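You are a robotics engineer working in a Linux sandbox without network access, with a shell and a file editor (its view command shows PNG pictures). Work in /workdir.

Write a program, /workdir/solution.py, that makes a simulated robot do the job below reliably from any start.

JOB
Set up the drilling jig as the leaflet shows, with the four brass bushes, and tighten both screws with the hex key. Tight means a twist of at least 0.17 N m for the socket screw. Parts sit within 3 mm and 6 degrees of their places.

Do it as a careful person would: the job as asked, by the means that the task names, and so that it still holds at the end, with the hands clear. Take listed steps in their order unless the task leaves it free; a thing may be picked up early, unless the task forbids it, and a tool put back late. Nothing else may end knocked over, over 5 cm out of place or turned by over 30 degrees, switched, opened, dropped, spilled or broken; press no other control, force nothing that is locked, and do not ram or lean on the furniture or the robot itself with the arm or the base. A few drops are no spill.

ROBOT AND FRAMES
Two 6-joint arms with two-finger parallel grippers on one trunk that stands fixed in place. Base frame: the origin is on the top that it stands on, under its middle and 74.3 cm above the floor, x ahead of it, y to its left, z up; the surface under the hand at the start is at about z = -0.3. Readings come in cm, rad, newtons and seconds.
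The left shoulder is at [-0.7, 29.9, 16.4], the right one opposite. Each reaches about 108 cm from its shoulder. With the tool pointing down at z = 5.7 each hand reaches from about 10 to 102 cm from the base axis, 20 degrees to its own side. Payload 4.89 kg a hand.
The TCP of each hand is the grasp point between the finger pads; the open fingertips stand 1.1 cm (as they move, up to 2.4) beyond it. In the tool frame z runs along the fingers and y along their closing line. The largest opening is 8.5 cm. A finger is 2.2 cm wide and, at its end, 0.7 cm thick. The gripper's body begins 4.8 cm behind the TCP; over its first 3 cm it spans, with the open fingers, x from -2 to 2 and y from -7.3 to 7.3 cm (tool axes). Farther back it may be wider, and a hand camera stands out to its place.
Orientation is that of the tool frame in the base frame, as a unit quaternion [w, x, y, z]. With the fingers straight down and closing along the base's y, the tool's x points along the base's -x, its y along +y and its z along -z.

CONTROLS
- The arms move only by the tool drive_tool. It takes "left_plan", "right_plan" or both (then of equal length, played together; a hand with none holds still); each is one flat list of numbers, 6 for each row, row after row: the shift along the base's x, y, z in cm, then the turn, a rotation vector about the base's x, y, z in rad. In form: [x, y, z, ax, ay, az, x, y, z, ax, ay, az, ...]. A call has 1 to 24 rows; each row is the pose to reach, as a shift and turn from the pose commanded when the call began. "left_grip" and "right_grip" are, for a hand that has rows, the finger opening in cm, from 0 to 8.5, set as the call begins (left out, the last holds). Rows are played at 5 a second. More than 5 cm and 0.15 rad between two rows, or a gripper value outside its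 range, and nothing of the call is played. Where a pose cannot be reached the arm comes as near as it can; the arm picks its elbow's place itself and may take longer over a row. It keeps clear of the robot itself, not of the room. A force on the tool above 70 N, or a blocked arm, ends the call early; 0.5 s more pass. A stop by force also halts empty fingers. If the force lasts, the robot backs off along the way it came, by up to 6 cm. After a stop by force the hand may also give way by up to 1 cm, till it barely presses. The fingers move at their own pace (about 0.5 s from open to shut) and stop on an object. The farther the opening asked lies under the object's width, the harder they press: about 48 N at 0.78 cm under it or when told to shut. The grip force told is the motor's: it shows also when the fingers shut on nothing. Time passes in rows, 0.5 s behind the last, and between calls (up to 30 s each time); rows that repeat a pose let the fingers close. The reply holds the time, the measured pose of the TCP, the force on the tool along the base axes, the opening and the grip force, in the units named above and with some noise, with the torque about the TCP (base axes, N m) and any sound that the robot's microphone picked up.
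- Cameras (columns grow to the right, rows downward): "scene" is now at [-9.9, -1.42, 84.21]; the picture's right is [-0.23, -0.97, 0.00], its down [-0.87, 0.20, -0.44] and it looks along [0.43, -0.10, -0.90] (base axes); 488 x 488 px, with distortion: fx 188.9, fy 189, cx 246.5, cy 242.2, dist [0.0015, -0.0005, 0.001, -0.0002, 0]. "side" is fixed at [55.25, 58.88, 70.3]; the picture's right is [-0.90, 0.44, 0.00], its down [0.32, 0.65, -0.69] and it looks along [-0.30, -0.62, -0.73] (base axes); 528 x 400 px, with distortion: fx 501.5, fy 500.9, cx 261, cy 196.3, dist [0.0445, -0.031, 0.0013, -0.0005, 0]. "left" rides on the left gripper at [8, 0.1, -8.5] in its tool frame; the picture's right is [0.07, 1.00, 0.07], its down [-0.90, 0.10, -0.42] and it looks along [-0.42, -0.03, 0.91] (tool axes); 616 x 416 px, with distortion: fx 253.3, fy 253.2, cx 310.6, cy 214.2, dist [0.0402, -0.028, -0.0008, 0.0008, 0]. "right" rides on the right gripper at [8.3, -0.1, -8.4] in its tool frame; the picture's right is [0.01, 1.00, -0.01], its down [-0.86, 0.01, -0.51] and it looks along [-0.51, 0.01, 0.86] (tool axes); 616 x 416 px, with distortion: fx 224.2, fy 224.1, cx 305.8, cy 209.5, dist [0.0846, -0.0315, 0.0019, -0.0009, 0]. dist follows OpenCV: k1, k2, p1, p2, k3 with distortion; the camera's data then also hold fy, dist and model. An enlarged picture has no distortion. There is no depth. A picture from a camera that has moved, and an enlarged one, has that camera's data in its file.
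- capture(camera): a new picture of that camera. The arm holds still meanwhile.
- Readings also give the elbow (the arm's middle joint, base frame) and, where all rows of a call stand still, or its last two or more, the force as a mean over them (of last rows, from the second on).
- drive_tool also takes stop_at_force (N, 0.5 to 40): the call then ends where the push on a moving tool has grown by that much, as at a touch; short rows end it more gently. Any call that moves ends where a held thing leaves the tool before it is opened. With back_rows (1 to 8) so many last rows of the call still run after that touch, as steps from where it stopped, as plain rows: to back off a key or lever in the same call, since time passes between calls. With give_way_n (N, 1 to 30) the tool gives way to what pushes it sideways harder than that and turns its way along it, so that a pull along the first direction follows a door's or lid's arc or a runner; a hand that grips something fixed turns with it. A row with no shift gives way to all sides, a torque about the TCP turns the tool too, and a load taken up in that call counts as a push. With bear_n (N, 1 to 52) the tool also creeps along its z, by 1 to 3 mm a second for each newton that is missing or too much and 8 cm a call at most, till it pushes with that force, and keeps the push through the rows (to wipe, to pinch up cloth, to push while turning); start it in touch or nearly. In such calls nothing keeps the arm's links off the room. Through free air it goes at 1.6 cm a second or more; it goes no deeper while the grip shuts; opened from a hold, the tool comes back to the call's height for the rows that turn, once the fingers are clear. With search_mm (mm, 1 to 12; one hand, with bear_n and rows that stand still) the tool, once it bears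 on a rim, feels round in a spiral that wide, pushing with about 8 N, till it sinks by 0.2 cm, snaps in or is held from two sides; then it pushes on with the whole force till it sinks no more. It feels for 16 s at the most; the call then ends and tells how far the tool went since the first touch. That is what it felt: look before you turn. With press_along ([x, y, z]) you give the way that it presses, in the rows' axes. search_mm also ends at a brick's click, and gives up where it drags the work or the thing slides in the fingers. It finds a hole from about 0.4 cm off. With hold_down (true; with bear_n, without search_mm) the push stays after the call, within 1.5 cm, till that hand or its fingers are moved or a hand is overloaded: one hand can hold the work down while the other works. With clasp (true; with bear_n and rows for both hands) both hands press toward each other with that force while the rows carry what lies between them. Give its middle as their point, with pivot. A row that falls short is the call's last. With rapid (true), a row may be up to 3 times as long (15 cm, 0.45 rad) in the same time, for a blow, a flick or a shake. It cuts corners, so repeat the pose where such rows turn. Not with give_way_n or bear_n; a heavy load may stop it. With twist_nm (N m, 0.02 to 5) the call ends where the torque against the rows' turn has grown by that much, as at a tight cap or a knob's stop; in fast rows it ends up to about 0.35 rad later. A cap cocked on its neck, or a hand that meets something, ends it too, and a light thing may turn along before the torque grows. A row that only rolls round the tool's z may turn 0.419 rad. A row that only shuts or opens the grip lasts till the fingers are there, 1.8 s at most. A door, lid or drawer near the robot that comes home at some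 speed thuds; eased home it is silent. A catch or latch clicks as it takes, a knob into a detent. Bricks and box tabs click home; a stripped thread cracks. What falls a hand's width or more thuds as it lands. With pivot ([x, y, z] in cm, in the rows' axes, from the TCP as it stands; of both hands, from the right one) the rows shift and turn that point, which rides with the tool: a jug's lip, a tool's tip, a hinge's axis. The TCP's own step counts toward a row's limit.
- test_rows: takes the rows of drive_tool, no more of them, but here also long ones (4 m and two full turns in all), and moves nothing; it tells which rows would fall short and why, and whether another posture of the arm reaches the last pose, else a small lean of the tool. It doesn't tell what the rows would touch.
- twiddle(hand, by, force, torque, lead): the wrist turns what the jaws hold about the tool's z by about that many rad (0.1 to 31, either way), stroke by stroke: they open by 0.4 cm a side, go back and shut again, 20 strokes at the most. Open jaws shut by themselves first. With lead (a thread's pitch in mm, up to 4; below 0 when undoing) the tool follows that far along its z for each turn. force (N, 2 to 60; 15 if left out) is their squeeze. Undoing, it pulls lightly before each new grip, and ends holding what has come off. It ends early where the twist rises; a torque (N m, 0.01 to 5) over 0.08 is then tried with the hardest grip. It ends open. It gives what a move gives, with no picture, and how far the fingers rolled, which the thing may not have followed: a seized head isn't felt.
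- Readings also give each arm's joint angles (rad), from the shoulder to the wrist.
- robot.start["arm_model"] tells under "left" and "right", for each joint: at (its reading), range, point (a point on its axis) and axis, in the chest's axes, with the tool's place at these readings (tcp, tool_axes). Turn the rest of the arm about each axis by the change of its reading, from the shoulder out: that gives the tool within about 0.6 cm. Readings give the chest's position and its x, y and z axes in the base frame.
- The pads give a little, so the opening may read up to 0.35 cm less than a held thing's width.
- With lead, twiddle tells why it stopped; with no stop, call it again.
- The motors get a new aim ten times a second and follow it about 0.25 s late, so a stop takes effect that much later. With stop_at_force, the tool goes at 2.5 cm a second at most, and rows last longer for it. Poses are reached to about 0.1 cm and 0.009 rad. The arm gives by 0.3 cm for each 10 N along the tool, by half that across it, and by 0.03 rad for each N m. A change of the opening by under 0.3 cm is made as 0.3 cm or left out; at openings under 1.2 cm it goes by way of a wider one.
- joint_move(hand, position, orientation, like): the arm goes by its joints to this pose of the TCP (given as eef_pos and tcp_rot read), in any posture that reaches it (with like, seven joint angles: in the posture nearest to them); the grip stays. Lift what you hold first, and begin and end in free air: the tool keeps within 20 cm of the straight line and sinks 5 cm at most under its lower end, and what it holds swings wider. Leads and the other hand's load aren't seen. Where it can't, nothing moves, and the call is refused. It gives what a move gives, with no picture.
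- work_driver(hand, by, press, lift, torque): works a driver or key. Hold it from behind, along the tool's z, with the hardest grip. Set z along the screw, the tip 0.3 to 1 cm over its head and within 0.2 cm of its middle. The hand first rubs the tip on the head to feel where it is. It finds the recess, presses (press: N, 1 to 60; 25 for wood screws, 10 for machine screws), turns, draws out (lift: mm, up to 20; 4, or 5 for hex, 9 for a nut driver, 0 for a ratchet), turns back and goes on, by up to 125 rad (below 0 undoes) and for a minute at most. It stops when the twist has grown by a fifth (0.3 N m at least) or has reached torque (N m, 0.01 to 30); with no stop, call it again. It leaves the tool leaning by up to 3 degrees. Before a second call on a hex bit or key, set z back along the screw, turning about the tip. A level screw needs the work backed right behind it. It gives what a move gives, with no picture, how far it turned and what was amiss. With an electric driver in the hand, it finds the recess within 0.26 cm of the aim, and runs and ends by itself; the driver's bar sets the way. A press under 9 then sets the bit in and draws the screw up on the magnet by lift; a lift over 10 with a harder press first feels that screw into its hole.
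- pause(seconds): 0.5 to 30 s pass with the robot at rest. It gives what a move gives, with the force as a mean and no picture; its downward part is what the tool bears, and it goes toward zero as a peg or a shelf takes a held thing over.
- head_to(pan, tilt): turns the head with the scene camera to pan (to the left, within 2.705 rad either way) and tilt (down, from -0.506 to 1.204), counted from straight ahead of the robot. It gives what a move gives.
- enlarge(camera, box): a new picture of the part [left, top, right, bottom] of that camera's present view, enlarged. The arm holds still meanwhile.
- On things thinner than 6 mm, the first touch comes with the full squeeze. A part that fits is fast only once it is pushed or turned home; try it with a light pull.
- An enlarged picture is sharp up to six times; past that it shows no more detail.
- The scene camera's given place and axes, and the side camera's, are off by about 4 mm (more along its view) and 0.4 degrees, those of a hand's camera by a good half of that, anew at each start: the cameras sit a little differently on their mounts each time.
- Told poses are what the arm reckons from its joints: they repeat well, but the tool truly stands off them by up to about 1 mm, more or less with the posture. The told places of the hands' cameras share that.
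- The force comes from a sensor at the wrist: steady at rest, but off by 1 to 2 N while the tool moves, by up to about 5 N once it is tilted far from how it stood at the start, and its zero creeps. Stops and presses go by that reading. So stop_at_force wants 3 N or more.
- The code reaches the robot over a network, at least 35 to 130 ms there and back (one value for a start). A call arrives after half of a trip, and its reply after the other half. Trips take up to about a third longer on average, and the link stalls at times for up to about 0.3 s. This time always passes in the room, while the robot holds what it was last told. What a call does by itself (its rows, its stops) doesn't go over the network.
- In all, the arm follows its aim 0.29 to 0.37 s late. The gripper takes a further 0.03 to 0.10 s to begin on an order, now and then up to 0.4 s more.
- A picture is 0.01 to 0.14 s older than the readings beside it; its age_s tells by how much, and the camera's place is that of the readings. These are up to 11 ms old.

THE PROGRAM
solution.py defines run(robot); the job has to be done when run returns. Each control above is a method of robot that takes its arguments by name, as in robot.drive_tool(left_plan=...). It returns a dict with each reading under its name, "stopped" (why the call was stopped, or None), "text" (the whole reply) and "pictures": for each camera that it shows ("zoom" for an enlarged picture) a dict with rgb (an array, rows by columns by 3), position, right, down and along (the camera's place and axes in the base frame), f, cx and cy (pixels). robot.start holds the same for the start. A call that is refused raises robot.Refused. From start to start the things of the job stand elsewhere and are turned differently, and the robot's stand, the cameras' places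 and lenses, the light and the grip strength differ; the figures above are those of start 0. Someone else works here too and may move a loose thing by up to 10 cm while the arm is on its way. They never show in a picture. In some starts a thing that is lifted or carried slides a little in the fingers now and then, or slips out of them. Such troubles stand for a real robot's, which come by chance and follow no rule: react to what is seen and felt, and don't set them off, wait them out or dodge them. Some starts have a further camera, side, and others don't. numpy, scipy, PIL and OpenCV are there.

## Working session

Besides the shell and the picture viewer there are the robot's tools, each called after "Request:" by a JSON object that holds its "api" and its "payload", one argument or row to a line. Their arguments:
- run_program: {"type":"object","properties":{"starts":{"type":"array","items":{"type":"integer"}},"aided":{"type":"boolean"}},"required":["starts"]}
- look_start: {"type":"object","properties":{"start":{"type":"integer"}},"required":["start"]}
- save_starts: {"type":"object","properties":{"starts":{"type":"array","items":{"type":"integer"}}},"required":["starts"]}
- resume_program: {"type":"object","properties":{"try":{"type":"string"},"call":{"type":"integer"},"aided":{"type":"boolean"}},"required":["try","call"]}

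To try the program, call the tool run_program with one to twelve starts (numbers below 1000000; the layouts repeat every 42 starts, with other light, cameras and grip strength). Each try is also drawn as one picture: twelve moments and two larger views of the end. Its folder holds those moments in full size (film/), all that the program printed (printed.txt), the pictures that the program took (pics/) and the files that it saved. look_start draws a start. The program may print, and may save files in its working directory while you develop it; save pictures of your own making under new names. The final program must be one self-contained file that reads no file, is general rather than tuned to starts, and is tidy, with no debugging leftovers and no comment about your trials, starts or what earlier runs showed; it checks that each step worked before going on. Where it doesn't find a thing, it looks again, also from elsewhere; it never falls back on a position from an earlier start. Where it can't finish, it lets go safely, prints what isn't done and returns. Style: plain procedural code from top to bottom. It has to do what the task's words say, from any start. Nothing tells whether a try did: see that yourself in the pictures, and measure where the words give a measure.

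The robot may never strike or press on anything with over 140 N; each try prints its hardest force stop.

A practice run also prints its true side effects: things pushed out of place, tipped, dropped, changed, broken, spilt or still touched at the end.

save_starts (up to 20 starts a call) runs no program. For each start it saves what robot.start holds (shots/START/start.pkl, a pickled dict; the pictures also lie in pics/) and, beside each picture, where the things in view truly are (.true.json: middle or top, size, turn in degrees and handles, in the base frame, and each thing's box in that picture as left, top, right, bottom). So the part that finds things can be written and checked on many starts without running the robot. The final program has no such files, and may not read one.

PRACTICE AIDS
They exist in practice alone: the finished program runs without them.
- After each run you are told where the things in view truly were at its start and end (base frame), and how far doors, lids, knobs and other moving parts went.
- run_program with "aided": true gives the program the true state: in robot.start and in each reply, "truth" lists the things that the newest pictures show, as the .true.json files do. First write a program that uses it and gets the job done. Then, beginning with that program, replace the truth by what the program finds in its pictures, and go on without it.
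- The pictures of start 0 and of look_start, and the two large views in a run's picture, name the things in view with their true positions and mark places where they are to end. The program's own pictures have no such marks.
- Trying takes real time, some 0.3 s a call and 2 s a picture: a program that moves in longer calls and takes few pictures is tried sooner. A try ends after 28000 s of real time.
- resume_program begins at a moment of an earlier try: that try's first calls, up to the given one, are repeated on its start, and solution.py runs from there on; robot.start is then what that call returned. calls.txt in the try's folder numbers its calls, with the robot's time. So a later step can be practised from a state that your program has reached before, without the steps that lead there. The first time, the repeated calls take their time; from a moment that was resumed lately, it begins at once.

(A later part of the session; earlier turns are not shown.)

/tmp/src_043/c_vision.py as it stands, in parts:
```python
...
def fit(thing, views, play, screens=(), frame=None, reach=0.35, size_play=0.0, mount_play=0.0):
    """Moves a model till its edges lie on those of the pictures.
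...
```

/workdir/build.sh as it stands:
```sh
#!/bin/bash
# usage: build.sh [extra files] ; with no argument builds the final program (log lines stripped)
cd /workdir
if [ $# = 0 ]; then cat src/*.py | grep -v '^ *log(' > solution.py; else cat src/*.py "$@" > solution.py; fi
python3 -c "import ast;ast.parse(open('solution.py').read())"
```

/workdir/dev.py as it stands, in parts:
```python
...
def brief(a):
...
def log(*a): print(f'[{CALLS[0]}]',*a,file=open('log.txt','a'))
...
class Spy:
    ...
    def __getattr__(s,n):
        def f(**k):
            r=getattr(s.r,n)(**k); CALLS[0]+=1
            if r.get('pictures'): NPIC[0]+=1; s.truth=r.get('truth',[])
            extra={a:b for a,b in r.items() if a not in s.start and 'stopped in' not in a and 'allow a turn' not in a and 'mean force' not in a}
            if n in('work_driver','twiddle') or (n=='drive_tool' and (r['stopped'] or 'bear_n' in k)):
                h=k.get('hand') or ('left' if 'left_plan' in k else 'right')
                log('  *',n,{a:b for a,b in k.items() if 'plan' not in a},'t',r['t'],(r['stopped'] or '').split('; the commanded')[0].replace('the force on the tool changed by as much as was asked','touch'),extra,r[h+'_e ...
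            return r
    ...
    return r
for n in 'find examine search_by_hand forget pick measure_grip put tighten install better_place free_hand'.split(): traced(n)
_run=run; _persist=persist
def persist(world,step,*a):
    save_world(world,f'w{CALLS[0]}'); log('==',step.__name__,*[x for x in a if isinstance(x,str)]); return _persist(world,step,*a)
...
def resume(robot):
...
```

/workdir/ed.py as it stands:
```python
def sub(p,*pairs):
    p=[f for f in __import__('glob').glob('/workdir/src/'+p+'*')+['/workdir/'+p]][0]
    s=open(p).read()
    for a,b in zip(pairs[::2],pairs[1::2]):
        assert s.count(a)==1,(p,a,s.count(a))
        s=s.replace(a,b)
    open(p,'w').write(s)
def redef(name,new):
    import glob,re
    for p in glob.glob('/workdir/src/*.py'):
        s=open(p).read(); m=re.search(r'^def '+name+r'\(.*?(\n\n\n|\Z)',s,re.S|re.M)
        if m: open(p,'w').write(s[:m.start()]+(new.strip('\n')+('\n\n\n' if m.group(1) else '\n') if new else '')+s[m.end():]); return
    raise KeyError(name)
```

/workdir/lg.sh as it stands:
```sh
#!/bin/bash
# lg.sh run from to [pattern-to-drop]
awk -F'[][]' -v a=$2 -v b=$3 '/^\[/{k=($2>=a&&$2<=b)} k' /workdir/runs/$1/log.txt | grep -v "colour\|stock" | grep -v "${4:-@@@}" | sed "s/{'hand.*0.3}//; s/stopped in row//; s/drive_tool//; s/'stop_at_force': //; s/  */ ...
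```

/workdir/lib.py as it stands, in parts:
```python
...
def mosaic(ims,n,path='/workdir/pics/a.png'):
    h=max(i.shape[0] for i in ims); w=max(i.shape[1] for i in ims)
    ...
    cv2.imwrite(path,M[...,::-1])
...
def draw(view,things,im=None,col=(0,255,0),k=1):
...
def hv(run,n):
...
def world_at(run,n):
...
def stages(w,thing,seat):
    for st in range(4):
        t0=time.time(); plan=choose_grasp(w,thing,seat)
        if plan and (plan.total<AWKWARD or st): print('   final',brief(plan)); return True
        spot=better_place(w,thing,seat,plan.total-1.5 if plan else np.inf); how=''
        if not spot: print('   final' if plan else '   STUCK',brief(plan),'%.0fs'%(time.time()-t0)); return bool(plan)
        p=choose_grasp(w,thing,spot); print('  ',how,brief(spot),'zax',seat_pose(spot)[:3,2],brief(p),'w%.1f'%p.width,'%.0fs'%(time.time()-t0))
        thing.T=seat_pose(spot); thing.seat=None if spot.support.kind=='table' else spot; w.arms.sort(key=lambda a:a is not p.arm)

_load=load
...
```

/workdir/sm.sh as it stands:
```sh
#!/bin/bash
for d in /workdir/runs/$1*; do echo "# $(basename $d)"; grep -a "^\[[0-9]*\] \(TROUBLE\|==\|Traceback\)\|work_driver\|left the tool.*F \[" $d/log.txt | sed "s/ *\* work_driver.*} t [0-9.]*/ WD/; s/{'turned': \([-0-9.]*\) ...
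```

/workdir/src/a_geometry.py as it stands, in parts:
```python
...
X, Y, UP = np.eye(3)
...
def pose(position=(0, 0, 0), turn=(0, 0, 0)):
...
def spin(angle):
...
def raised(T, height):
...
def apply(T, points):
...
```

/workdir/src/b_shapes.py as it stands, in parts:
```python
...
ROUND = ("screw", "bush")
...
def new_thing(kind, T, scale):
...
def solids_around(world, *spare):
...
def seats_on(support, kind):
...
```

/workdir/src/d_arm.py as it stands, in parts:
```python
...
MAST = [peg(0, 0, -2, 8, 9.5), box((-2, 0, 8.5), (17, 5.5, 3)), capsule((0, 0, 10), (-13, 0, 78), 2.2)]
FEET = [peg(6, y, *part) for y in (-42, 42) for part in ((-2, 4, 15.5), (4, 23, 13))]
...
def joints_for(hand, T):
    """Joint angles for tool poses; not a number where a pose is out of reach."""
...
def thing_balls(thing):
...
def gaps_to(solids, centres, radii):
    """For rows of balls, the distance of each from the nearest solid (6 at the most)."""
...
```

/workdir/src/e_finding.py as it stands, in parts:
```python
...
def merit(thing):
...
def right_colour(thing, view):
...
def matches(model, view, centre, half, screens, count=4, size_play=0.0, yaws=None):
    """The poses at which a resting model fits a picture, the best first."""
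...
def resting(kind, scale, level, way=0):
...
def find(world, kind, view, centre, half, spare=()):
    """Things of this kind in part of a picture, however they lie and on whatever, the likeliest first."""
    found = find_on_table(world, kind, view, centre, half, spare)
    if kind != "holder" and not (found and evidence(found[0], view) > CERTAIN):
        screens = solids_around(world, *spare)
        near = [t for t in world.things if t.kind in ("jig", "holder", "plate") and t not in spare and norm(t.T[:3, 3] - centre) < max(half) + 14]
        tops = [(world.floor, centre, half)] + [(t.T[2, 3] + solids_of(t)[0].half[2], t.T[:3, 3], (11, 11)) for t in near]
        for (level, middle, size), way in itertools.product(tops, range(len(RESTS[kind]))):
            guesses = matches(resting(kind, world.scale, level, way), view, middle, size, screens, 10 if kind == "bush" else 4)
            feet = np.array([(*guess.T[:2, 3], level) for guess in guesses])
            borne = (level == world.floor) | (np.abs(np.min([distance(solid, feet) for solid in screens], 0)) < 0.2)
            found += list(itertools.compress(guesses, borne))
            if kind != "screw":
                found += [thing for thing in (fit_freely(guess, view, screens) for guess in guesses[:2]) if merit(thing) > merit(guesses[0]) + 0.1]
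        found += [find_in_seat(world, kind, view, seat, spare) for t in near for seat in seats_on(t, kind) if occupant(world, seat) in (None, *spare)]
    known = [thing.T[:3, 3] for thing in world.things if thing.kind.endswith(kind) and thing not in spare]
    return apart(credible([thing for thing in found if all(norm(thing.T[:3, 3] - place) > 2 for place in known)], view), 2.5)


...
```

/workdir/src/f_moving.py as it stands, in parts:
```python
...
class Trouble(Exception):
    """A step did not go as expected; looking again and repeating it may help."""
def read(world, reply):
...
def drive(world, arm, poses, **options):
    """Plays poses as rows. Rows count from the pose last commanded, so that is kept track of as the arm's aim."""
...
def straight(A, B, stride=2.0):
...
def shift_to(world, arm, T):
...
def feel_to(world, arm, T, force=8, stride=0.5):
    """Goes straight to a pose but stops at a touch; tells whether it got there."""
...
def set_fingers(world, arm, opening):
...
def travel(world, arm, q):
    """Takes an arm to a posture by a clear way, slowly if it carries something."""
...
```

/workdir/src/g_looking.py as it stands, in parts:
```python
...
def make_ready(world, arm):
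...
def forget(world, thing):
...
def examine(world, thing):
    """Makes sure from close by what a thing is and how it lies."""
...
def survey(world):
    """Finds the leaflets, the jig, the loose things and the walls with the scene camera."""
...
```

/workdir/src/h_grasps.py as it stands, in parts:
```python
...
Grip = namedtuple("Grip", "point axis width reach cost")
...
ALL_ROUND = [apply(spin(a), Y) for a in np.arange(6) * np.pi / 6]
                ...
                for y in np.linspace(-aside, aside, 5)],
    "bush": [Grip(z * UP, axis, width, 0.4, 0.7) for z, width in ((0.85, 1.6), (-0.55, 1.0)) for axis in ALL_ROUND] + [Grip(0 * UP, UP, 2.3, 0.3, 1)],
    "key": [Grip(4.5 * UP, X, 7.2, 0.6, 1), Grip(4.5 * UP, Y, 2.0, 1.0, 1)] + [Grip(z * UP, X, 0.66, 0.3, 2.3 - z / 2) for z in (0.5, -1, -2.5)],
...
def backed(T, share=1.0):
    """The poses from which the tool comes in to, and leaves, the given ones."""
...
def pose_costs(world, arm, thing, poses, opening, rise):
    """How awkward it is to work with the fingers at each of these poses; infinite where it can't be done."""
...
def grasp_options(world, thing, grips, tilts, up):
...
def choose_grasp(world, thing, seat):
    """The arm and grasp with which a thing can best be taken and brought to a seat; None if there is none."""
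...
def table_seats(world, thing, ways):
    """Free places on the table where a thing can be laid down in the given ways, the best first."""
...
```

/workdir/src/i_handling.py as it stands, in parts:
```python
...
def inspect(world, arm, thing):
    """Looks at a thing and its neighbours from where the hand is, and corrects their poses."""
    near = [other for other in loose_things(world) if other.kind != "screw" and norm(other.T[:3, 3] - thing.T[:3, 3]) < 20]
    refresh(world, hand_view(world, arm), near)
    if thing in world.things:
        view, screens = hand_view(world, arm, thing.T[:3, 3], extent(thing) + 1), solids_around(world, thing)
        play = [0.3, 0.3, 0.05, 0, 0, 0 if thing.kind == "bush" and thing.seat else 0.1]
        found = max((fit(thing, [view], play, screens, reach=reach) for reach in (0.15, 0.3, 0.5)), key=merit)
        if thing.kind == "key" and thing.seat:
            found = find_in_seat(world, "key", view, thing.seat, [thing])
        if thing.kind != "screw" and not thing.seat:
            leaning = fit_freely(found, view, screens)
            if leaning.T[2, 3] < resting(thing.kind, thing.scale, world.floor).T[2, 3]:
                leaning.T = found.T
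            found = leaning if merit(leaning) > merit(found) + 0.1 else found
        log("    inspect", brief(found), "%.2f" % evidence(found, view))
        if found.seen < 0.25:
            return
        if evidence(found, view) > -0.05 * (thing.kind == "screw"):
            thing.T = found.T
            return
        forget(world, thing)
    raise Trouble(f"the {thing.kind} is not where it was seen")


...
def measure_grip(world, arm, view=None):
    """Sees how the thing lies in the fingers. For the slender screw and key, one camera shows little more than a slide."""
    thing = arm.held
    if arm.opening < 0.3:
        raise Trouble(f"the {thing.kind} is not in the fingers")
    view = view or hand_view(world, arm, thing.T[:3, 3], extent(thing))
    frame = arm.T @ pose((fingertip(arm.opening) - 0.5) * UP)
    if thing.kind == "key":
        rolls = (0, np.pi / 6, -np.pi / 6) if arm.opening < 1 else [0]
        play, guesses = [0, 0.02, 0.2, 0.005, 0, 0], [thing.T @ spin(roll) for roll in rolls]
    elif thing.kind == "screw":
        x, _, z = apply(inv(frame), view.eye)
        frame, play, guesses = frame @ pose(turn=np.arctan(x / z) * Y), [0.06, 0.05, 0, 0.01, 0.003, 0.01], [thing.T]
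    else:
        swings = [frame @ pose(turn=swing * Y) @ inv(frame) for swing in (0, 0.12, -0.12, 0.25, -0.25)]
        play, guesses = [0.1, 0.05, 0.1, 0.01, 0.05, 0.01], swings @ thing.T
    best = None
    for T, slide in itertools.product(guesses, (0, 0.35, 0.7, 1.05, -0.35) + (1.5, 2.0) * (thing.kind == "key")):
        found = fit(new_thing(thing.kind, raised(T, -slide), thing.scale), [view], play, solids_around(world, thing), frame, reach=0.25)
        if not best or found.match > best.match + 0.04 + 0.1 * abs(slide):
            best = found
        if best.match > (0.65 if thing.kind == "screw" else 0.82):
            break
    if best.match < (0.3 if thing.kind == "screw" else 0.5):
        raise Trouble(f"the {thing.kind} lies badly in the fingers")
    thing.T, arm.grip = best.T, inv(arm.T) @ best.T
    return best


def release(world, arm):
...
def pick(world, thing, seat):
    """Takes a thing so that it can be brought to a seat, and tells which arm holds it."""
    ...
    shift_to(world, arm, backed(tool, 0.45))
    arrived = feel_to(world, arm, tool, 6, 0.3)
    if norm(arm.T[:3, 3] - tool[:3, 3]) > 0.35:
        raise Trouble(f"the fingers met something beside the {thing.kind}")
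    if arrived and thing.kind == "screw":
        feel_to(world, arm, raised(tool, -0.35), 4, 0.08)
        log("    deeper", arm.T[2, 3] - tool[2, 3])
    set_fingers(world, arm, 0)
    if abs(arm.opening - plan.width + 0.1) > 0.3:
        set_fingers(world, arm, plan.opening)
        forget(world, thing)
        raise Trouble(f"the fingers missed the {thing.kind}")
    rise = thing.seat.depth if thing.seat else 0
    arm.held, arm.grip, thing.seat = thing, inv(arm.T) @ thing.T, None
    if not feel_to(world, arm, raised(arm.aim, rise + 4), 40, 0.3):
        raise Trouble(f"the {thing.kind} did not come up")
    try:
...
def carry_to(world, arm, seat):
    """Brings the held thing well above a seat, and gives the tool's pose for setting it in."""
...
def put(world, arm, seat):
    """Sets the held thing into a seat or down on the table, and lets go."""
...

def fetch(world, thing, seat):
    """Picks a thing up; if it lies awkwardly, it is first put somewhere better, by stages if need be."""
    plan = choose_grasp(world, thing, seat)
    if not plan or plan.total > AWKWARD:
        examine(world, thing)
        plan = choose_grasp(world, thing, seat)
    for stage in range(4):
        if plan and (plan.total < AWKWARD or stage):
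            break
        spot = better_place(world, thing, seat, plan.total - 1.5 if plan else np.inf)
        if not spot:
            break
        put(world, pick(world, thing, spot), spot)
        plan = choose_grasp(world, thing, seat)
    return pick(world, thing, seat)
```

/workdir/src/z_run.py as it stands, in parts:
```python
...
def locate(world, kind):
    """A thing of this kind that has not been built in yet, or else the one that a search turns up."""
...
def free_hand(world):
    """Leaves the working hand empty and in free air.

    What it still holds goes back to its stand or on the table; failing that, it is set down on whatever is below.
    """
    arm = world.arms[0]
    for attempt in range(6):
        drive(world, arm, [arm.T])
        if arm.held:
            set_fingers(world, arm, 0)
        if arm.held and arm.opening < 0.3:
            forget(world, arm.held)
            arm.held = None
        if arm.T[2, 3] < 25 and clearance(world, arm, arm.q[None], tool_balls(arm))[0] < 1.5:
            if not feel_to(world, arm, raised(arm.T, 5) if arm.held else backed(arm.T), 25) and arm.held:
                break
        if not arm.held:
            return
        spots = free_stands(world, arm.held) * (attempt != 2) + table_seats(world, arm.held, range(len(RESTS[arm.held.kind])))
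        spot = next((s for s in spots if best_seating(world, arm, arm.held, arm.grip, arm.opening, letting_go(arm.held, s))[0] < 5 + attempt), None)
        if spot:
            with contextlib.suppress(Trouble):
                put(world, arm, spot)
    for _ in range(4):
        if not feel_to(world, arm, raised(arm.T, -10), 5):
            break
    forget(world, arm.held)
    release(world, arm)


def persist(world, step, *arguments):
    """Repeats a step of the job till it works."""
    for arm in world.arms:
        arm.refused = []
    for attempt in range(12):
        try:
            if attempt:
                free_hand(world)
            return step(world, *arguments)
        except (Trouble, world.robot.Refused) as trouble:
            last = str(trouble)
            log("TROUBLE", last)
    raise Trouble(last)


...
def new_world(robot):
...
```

View /workdir/pics/a.png

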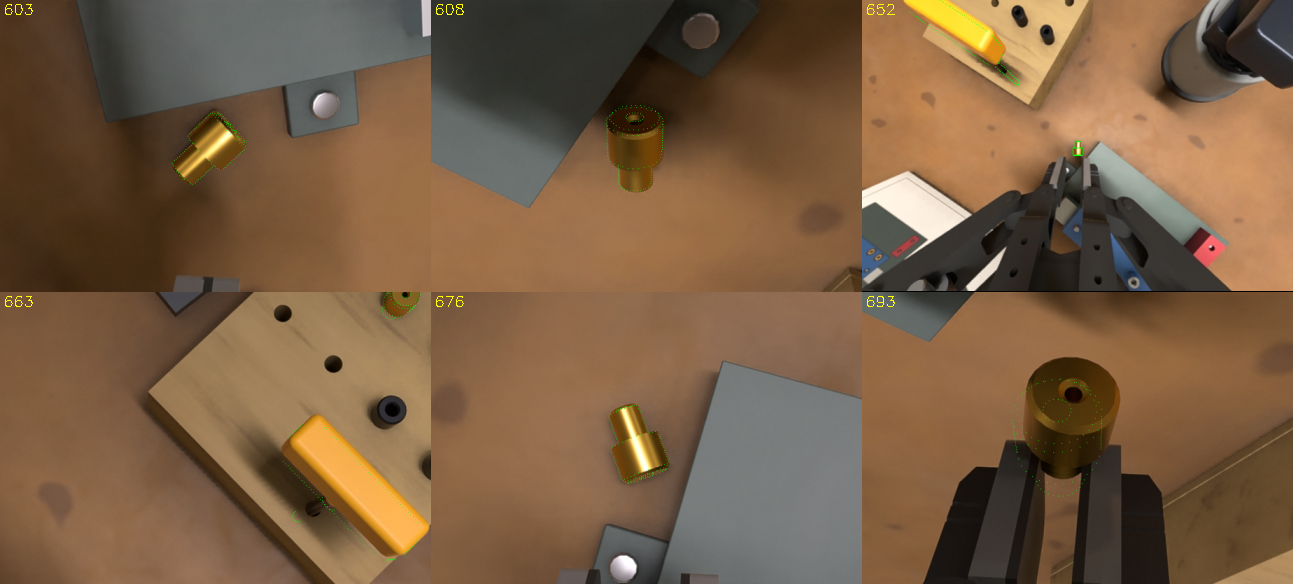

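```bash
cd /workdir && python3 - <<'E'
exec(open('ed.py').read())
redef('fit_freely','''
def fit_freely(world, thing, view, screens):
    """Fits a thing that may lean on something; a fit that would sink into the table leaves it where it was."""
    found = thing
    for reach in (0.9, 0.4):
        found = fit(found, [view], [0.5, 0.5, 0.8, 0.15, 0.15, 0.1], screens, reach=reach)
    sunk = resting(thing.kind, thing.scale, world.floor).T[2, 3] - found.T[2, 3]
    if sunk > 0 and norm(found.T[:2, 3] - thing.T[:2, 3]) > 0.4:
        return thing
    if sunk > 0:
        found.T = thing.T
    return found
''')
sub('e_','''                found += [thing for thing in (fit_freely(guess, view, screens) for guess in guesses[:2]) if merit(thing) > merit(guesses[0]) + 0.1]''',
'''                leaning = [fit_freely(world, guess, view, screens) for guess in guesses[:2]]
                found += [thing for thing in leaning if merit(thing) > merit(guesses[0]) + 0.1]''')
sub('i_','''            leaning = fit_freely(found, view, screens)
            if leaning.T[2, 3] < resting(thing.kind, thing.scale, world.floor).T[2, 3]:
                leaning.T = found.T
''','''            leaning = fit_freely(world, found, view, screens)
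''','''if other.kind != "screw" and norm(other.T''','''if other.kind not in ROUND and norm(other.T''',
'''    if best.match < (0.3 if thing.kind == "screw" else 0.5):
''','''    if best.match < 0.6 and thing.kind not in ("screw", "key"):
        wider = [fit(new_thing(thing.kind, T, thing.scale), [view], 3 * np.array(play), best.screens, frame, reach=0.6) for T in guesses]
        best = max(best, *wider, key=lambda found: found.match)
    if best.match < (0.3 if thing.kind == "screw" else 0.5):
''',
'''    if abs(arm.opening - plan.width + 0.1) > 0.3:''','''    if abs(arm.opening - plan.width + 0.1) > (0.75 if thing.kind == "bush" and not thing.seat else 0.3):''',
'''        if not spot:
            break
        put(world, pick(world, thing, spot), spot)
''','''        if spot:
            put(world, pick(world, thing, spot), spot)
        elif not plan and not thing.seat:
            drag_clear(world, thing)
        else:
            break
''','''def fetch(world''','''def drag_clear(world, thing):
    """Draws a thing that can't be grasped out into the open, with the fingertips resting on it."""
    arm, tool, shift = choose_drag(world, thing)
    make_ready(world, arm)
    set_fingers(world, arm, 0)
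    travel(world, arm, joints_for(arm.hand, backed(tool))[0])
    shift_to(world, arm, backed(tool, 0.2))
    world.misses.append(tool[:3, 3])
    if not feel_to(world, arm, raised(tool, -0.4), 4, 0.1):
        drive(world, arm, straight(arm.T, shift @ arm.T, 0.25), bear_n=4, press_along=[0, 0, -1], stop_at_force=15)
    shift_to(world, arm, backed(arm.T))
    thing.T = shift @ thing.T
    examine(world, thing)


def fetch(world''')
sub('h_','((0.85, 1.6), (-0.55, 1.0)) for axis in ALL_ROUND] + [Grip(0 * UP, UP, 2.3, 0.3, 1)],','((0.85, 1.6), (-0.4, 1.6), (-0.85, 1.0)) for axis in ALL_ROUND]\n            + [Grip(0 * UP, UP, 2.3, 0.3, 1)],')
open('src/h_grasps.py','a').write('''def choose_drag(world, thing):
    """An arm, a pose with its fingertips on top of a thing, and a shift that takes the thing away from what hems it in."""
    balls, solids = thing_balls(thing), solids_around(world, thing) + MAST + FEET + world.room
    tops = apply(inv(thing.T), balls[:, :3] + np.outer(balls[:, 3], UP))[::len(balls) // 6 + 1] / thing.scale
    grips = [Grip(top, axis @ thing.T[:3, :3], 0, 0.02, -3 * top @ thing.T[2, :3]) for top in tops for axis in ALL_ROUND]
    options = grasp_options(world, thing, grips, np.arange(-3, 4) * 0.25, UP)[:60]
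    ways = [np.outer(range(1, 6), apply(spin(a), X)) for a in np.arange(24) * np.pi / 12]
    for way in sorted(ways, key=lambda way: np.exp(-gaps_to(solids, balls[:, :3] + way[:, None], balls[:, 3]).min(1) / 2).sum())[:8]:
        for option in options:
            tool = thing.T @ inv(option.held)
            if np.isfinite(pose_costs(world, option.arm, thing, np.array([pose(step) @ tool for step in way]), 0, 0)).all():
                return option.arm, tool, pose(way[-1])
    raise Trouble(f"there is no way to grasp the {thing.kind}")


''')
sub('z_','for attempt in range(12):','for attempt in range(18):')
E
cat > t.py <<'E'
exec(open('lib.py').read())
run='048_start131'
w=world_at(run,693); v=hv(run,693); w.things=v.things; a=v.arm; a.held=v.held[0]
print(brief(a.held), brief(measure_grip(w,a,v)), a.grip[:3,3])
for run,n,kind in (('048_start131',709,'bush'),('045_start9',1147,'bush'),('045_start0',316,'key')):
    w=world_at(run,n); v=hv(run,n); b=[t for t in v.things if t.kind==kind][-1]
    if n==709: b.T=pose((20.31,-5.92,0))@spin(np.radians(29.4))@resting('bush',w.scale,w.floor).T
    w.things=[t for t in w.things if not(kind=='key'==t.kind)]+[b]
    t0=time.time(); print(brief(b),brief(choose_grasp(w,b,table_seats(w,b,[0])[0])),brief(choose_drag(w,b)),time.time()-t0)
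E
python3 t.py; ls runs/048_start131/w*.pkl | tail -3
```

```text
<bush [19.63 -6.18  4.12] yaw -144.0 tilt 91.6> <bush [20.27 -5.93  4.15] yaw 13.4 tilt 89.8 m0.93 s0.97> [1.68 0.12 1.7 ]
<bush [20.31 -5.92  0.13] yaw 29.4 tilt 90.0> plan(left 4.43 4.57 zin[ 0.9  -0.   -0.43]) [left [20.7  -6.13  3.47]z[-0.   -0.25 -0.97] [-3.54 -3.54  0.  ]z[0. 0. 1.]] 1.3725383281707764
<bush [27.84 -1.63  0.35] yaw -177.3 tilt 91.8> None [left [28.33 -1.18  3.74]z[ 0.    0.25 -0.97] [ 4.83 -1.29  0.  ]z[0. 0. 1.]] 1.155306100845337
<key [ 18.16 -23.35   0.95] yaw 112.6 tilt 79.0> plan(left 6.34 7.28 zin[ 0.   -0.98 -0.2 ]) [left [ 20.72 -22.45   4.48]z[-0. -0. -1.] [-4.83  1.29  0.  ]z[0. 0. 1.]] 1.7449047565460205
runs/048_start131/w578.pkl
runs/048_start131/w725.pkl
runs/048_start131/w726.pkl
```

```bash
cd /workdir && cat > exp/e27.py <<'E'

RUNS=['048','045']
def run2(robot):
    robot=Spy(robot); world=resume(robot)
    for t in world.things: t.screens=()
    plate=[t for t in world.things if t.kind=='plate'][0]
    b=examine(world,locate(world,'bush'))
    try: drag_clear(world,b)
    except Trouble as e: log('TROUBLE',e)
    persist(world, install, 'bush', seats_on(plate,'bush')[0])
    persist(world,park,*world.arms)
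E
sed -i "s/for n in 'find examine/for n in 'choose_drag drag_clear find examine/" dev.py; ./build.sh dev.py exp/e27.py
```

```text
(no output)
```

Request:
{"api": "resume_program", "payload": {
  "try": "048_start131",
  "call": 725,
  "aided": true
}}

```text
start 131: the program ran to its end; ended at 1829 s after 119 calls; force stops 0; side effects: none; picture: runs/049_start131/film.png
truly, at the start (base frame, cm): jig fence middle [43.4, 38.4, 0.1], turned -179.0 degrees; side stop middle [14.9, 32.5, 0.1], turned -38.0 degrees; bush plate middle [10.4, 16.6, 0.0], turned 73.0 degrees; brass bush middle [6.9, -17.4, 3.1], turned 82.0 degrees; brass bush middle [7.2, -21.0, 3.1], turned 57.0 degrees; brass bush middle [7.6, -24.7, 3.1], turned -98.0 degrees; brass bush middle [8.0, -28.4, 3.1], turned -85.0 degrees; socket screw middle [9.2, 0.9, -0.1], turned 146.0 degrees; socket screw middle [28.9, -9.3, -0.1], turned 155.0 degrees; leaflet middle [46.7, -1.4, 13.2], turned -87.0 degrees; hex key middle [17.7, -19.1, 5.0], turned -85.0 degrees
truly, at the end (base frame, cm): jig fence middle [27.2, 5.8, 1.7], turned -91.0 degrees; side stop middle [20.4, 13.3, 1.8], turned -91.0 degrees; bush plate middle [26.1, 5.8, 2.9], turned -91.0 degrees; brass bush middle [24.6, 8.6, 3.5], turned -111.0 degrees; brass bush middle [7.2, -21.0, 3.1], turned 57.0 degrees; brass bush middle [7.6, -24.7, 3.1], turned -98.0 degrees; brass bush middle [8.0, -28.4, 3.1], turned -85.0 degrees; socket screw middle [27.2, 3.8, 2.3], turned -96.0 degrees; socket screw middle [27.3, 7.8, 2.3], turned -103.0 degrees
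```

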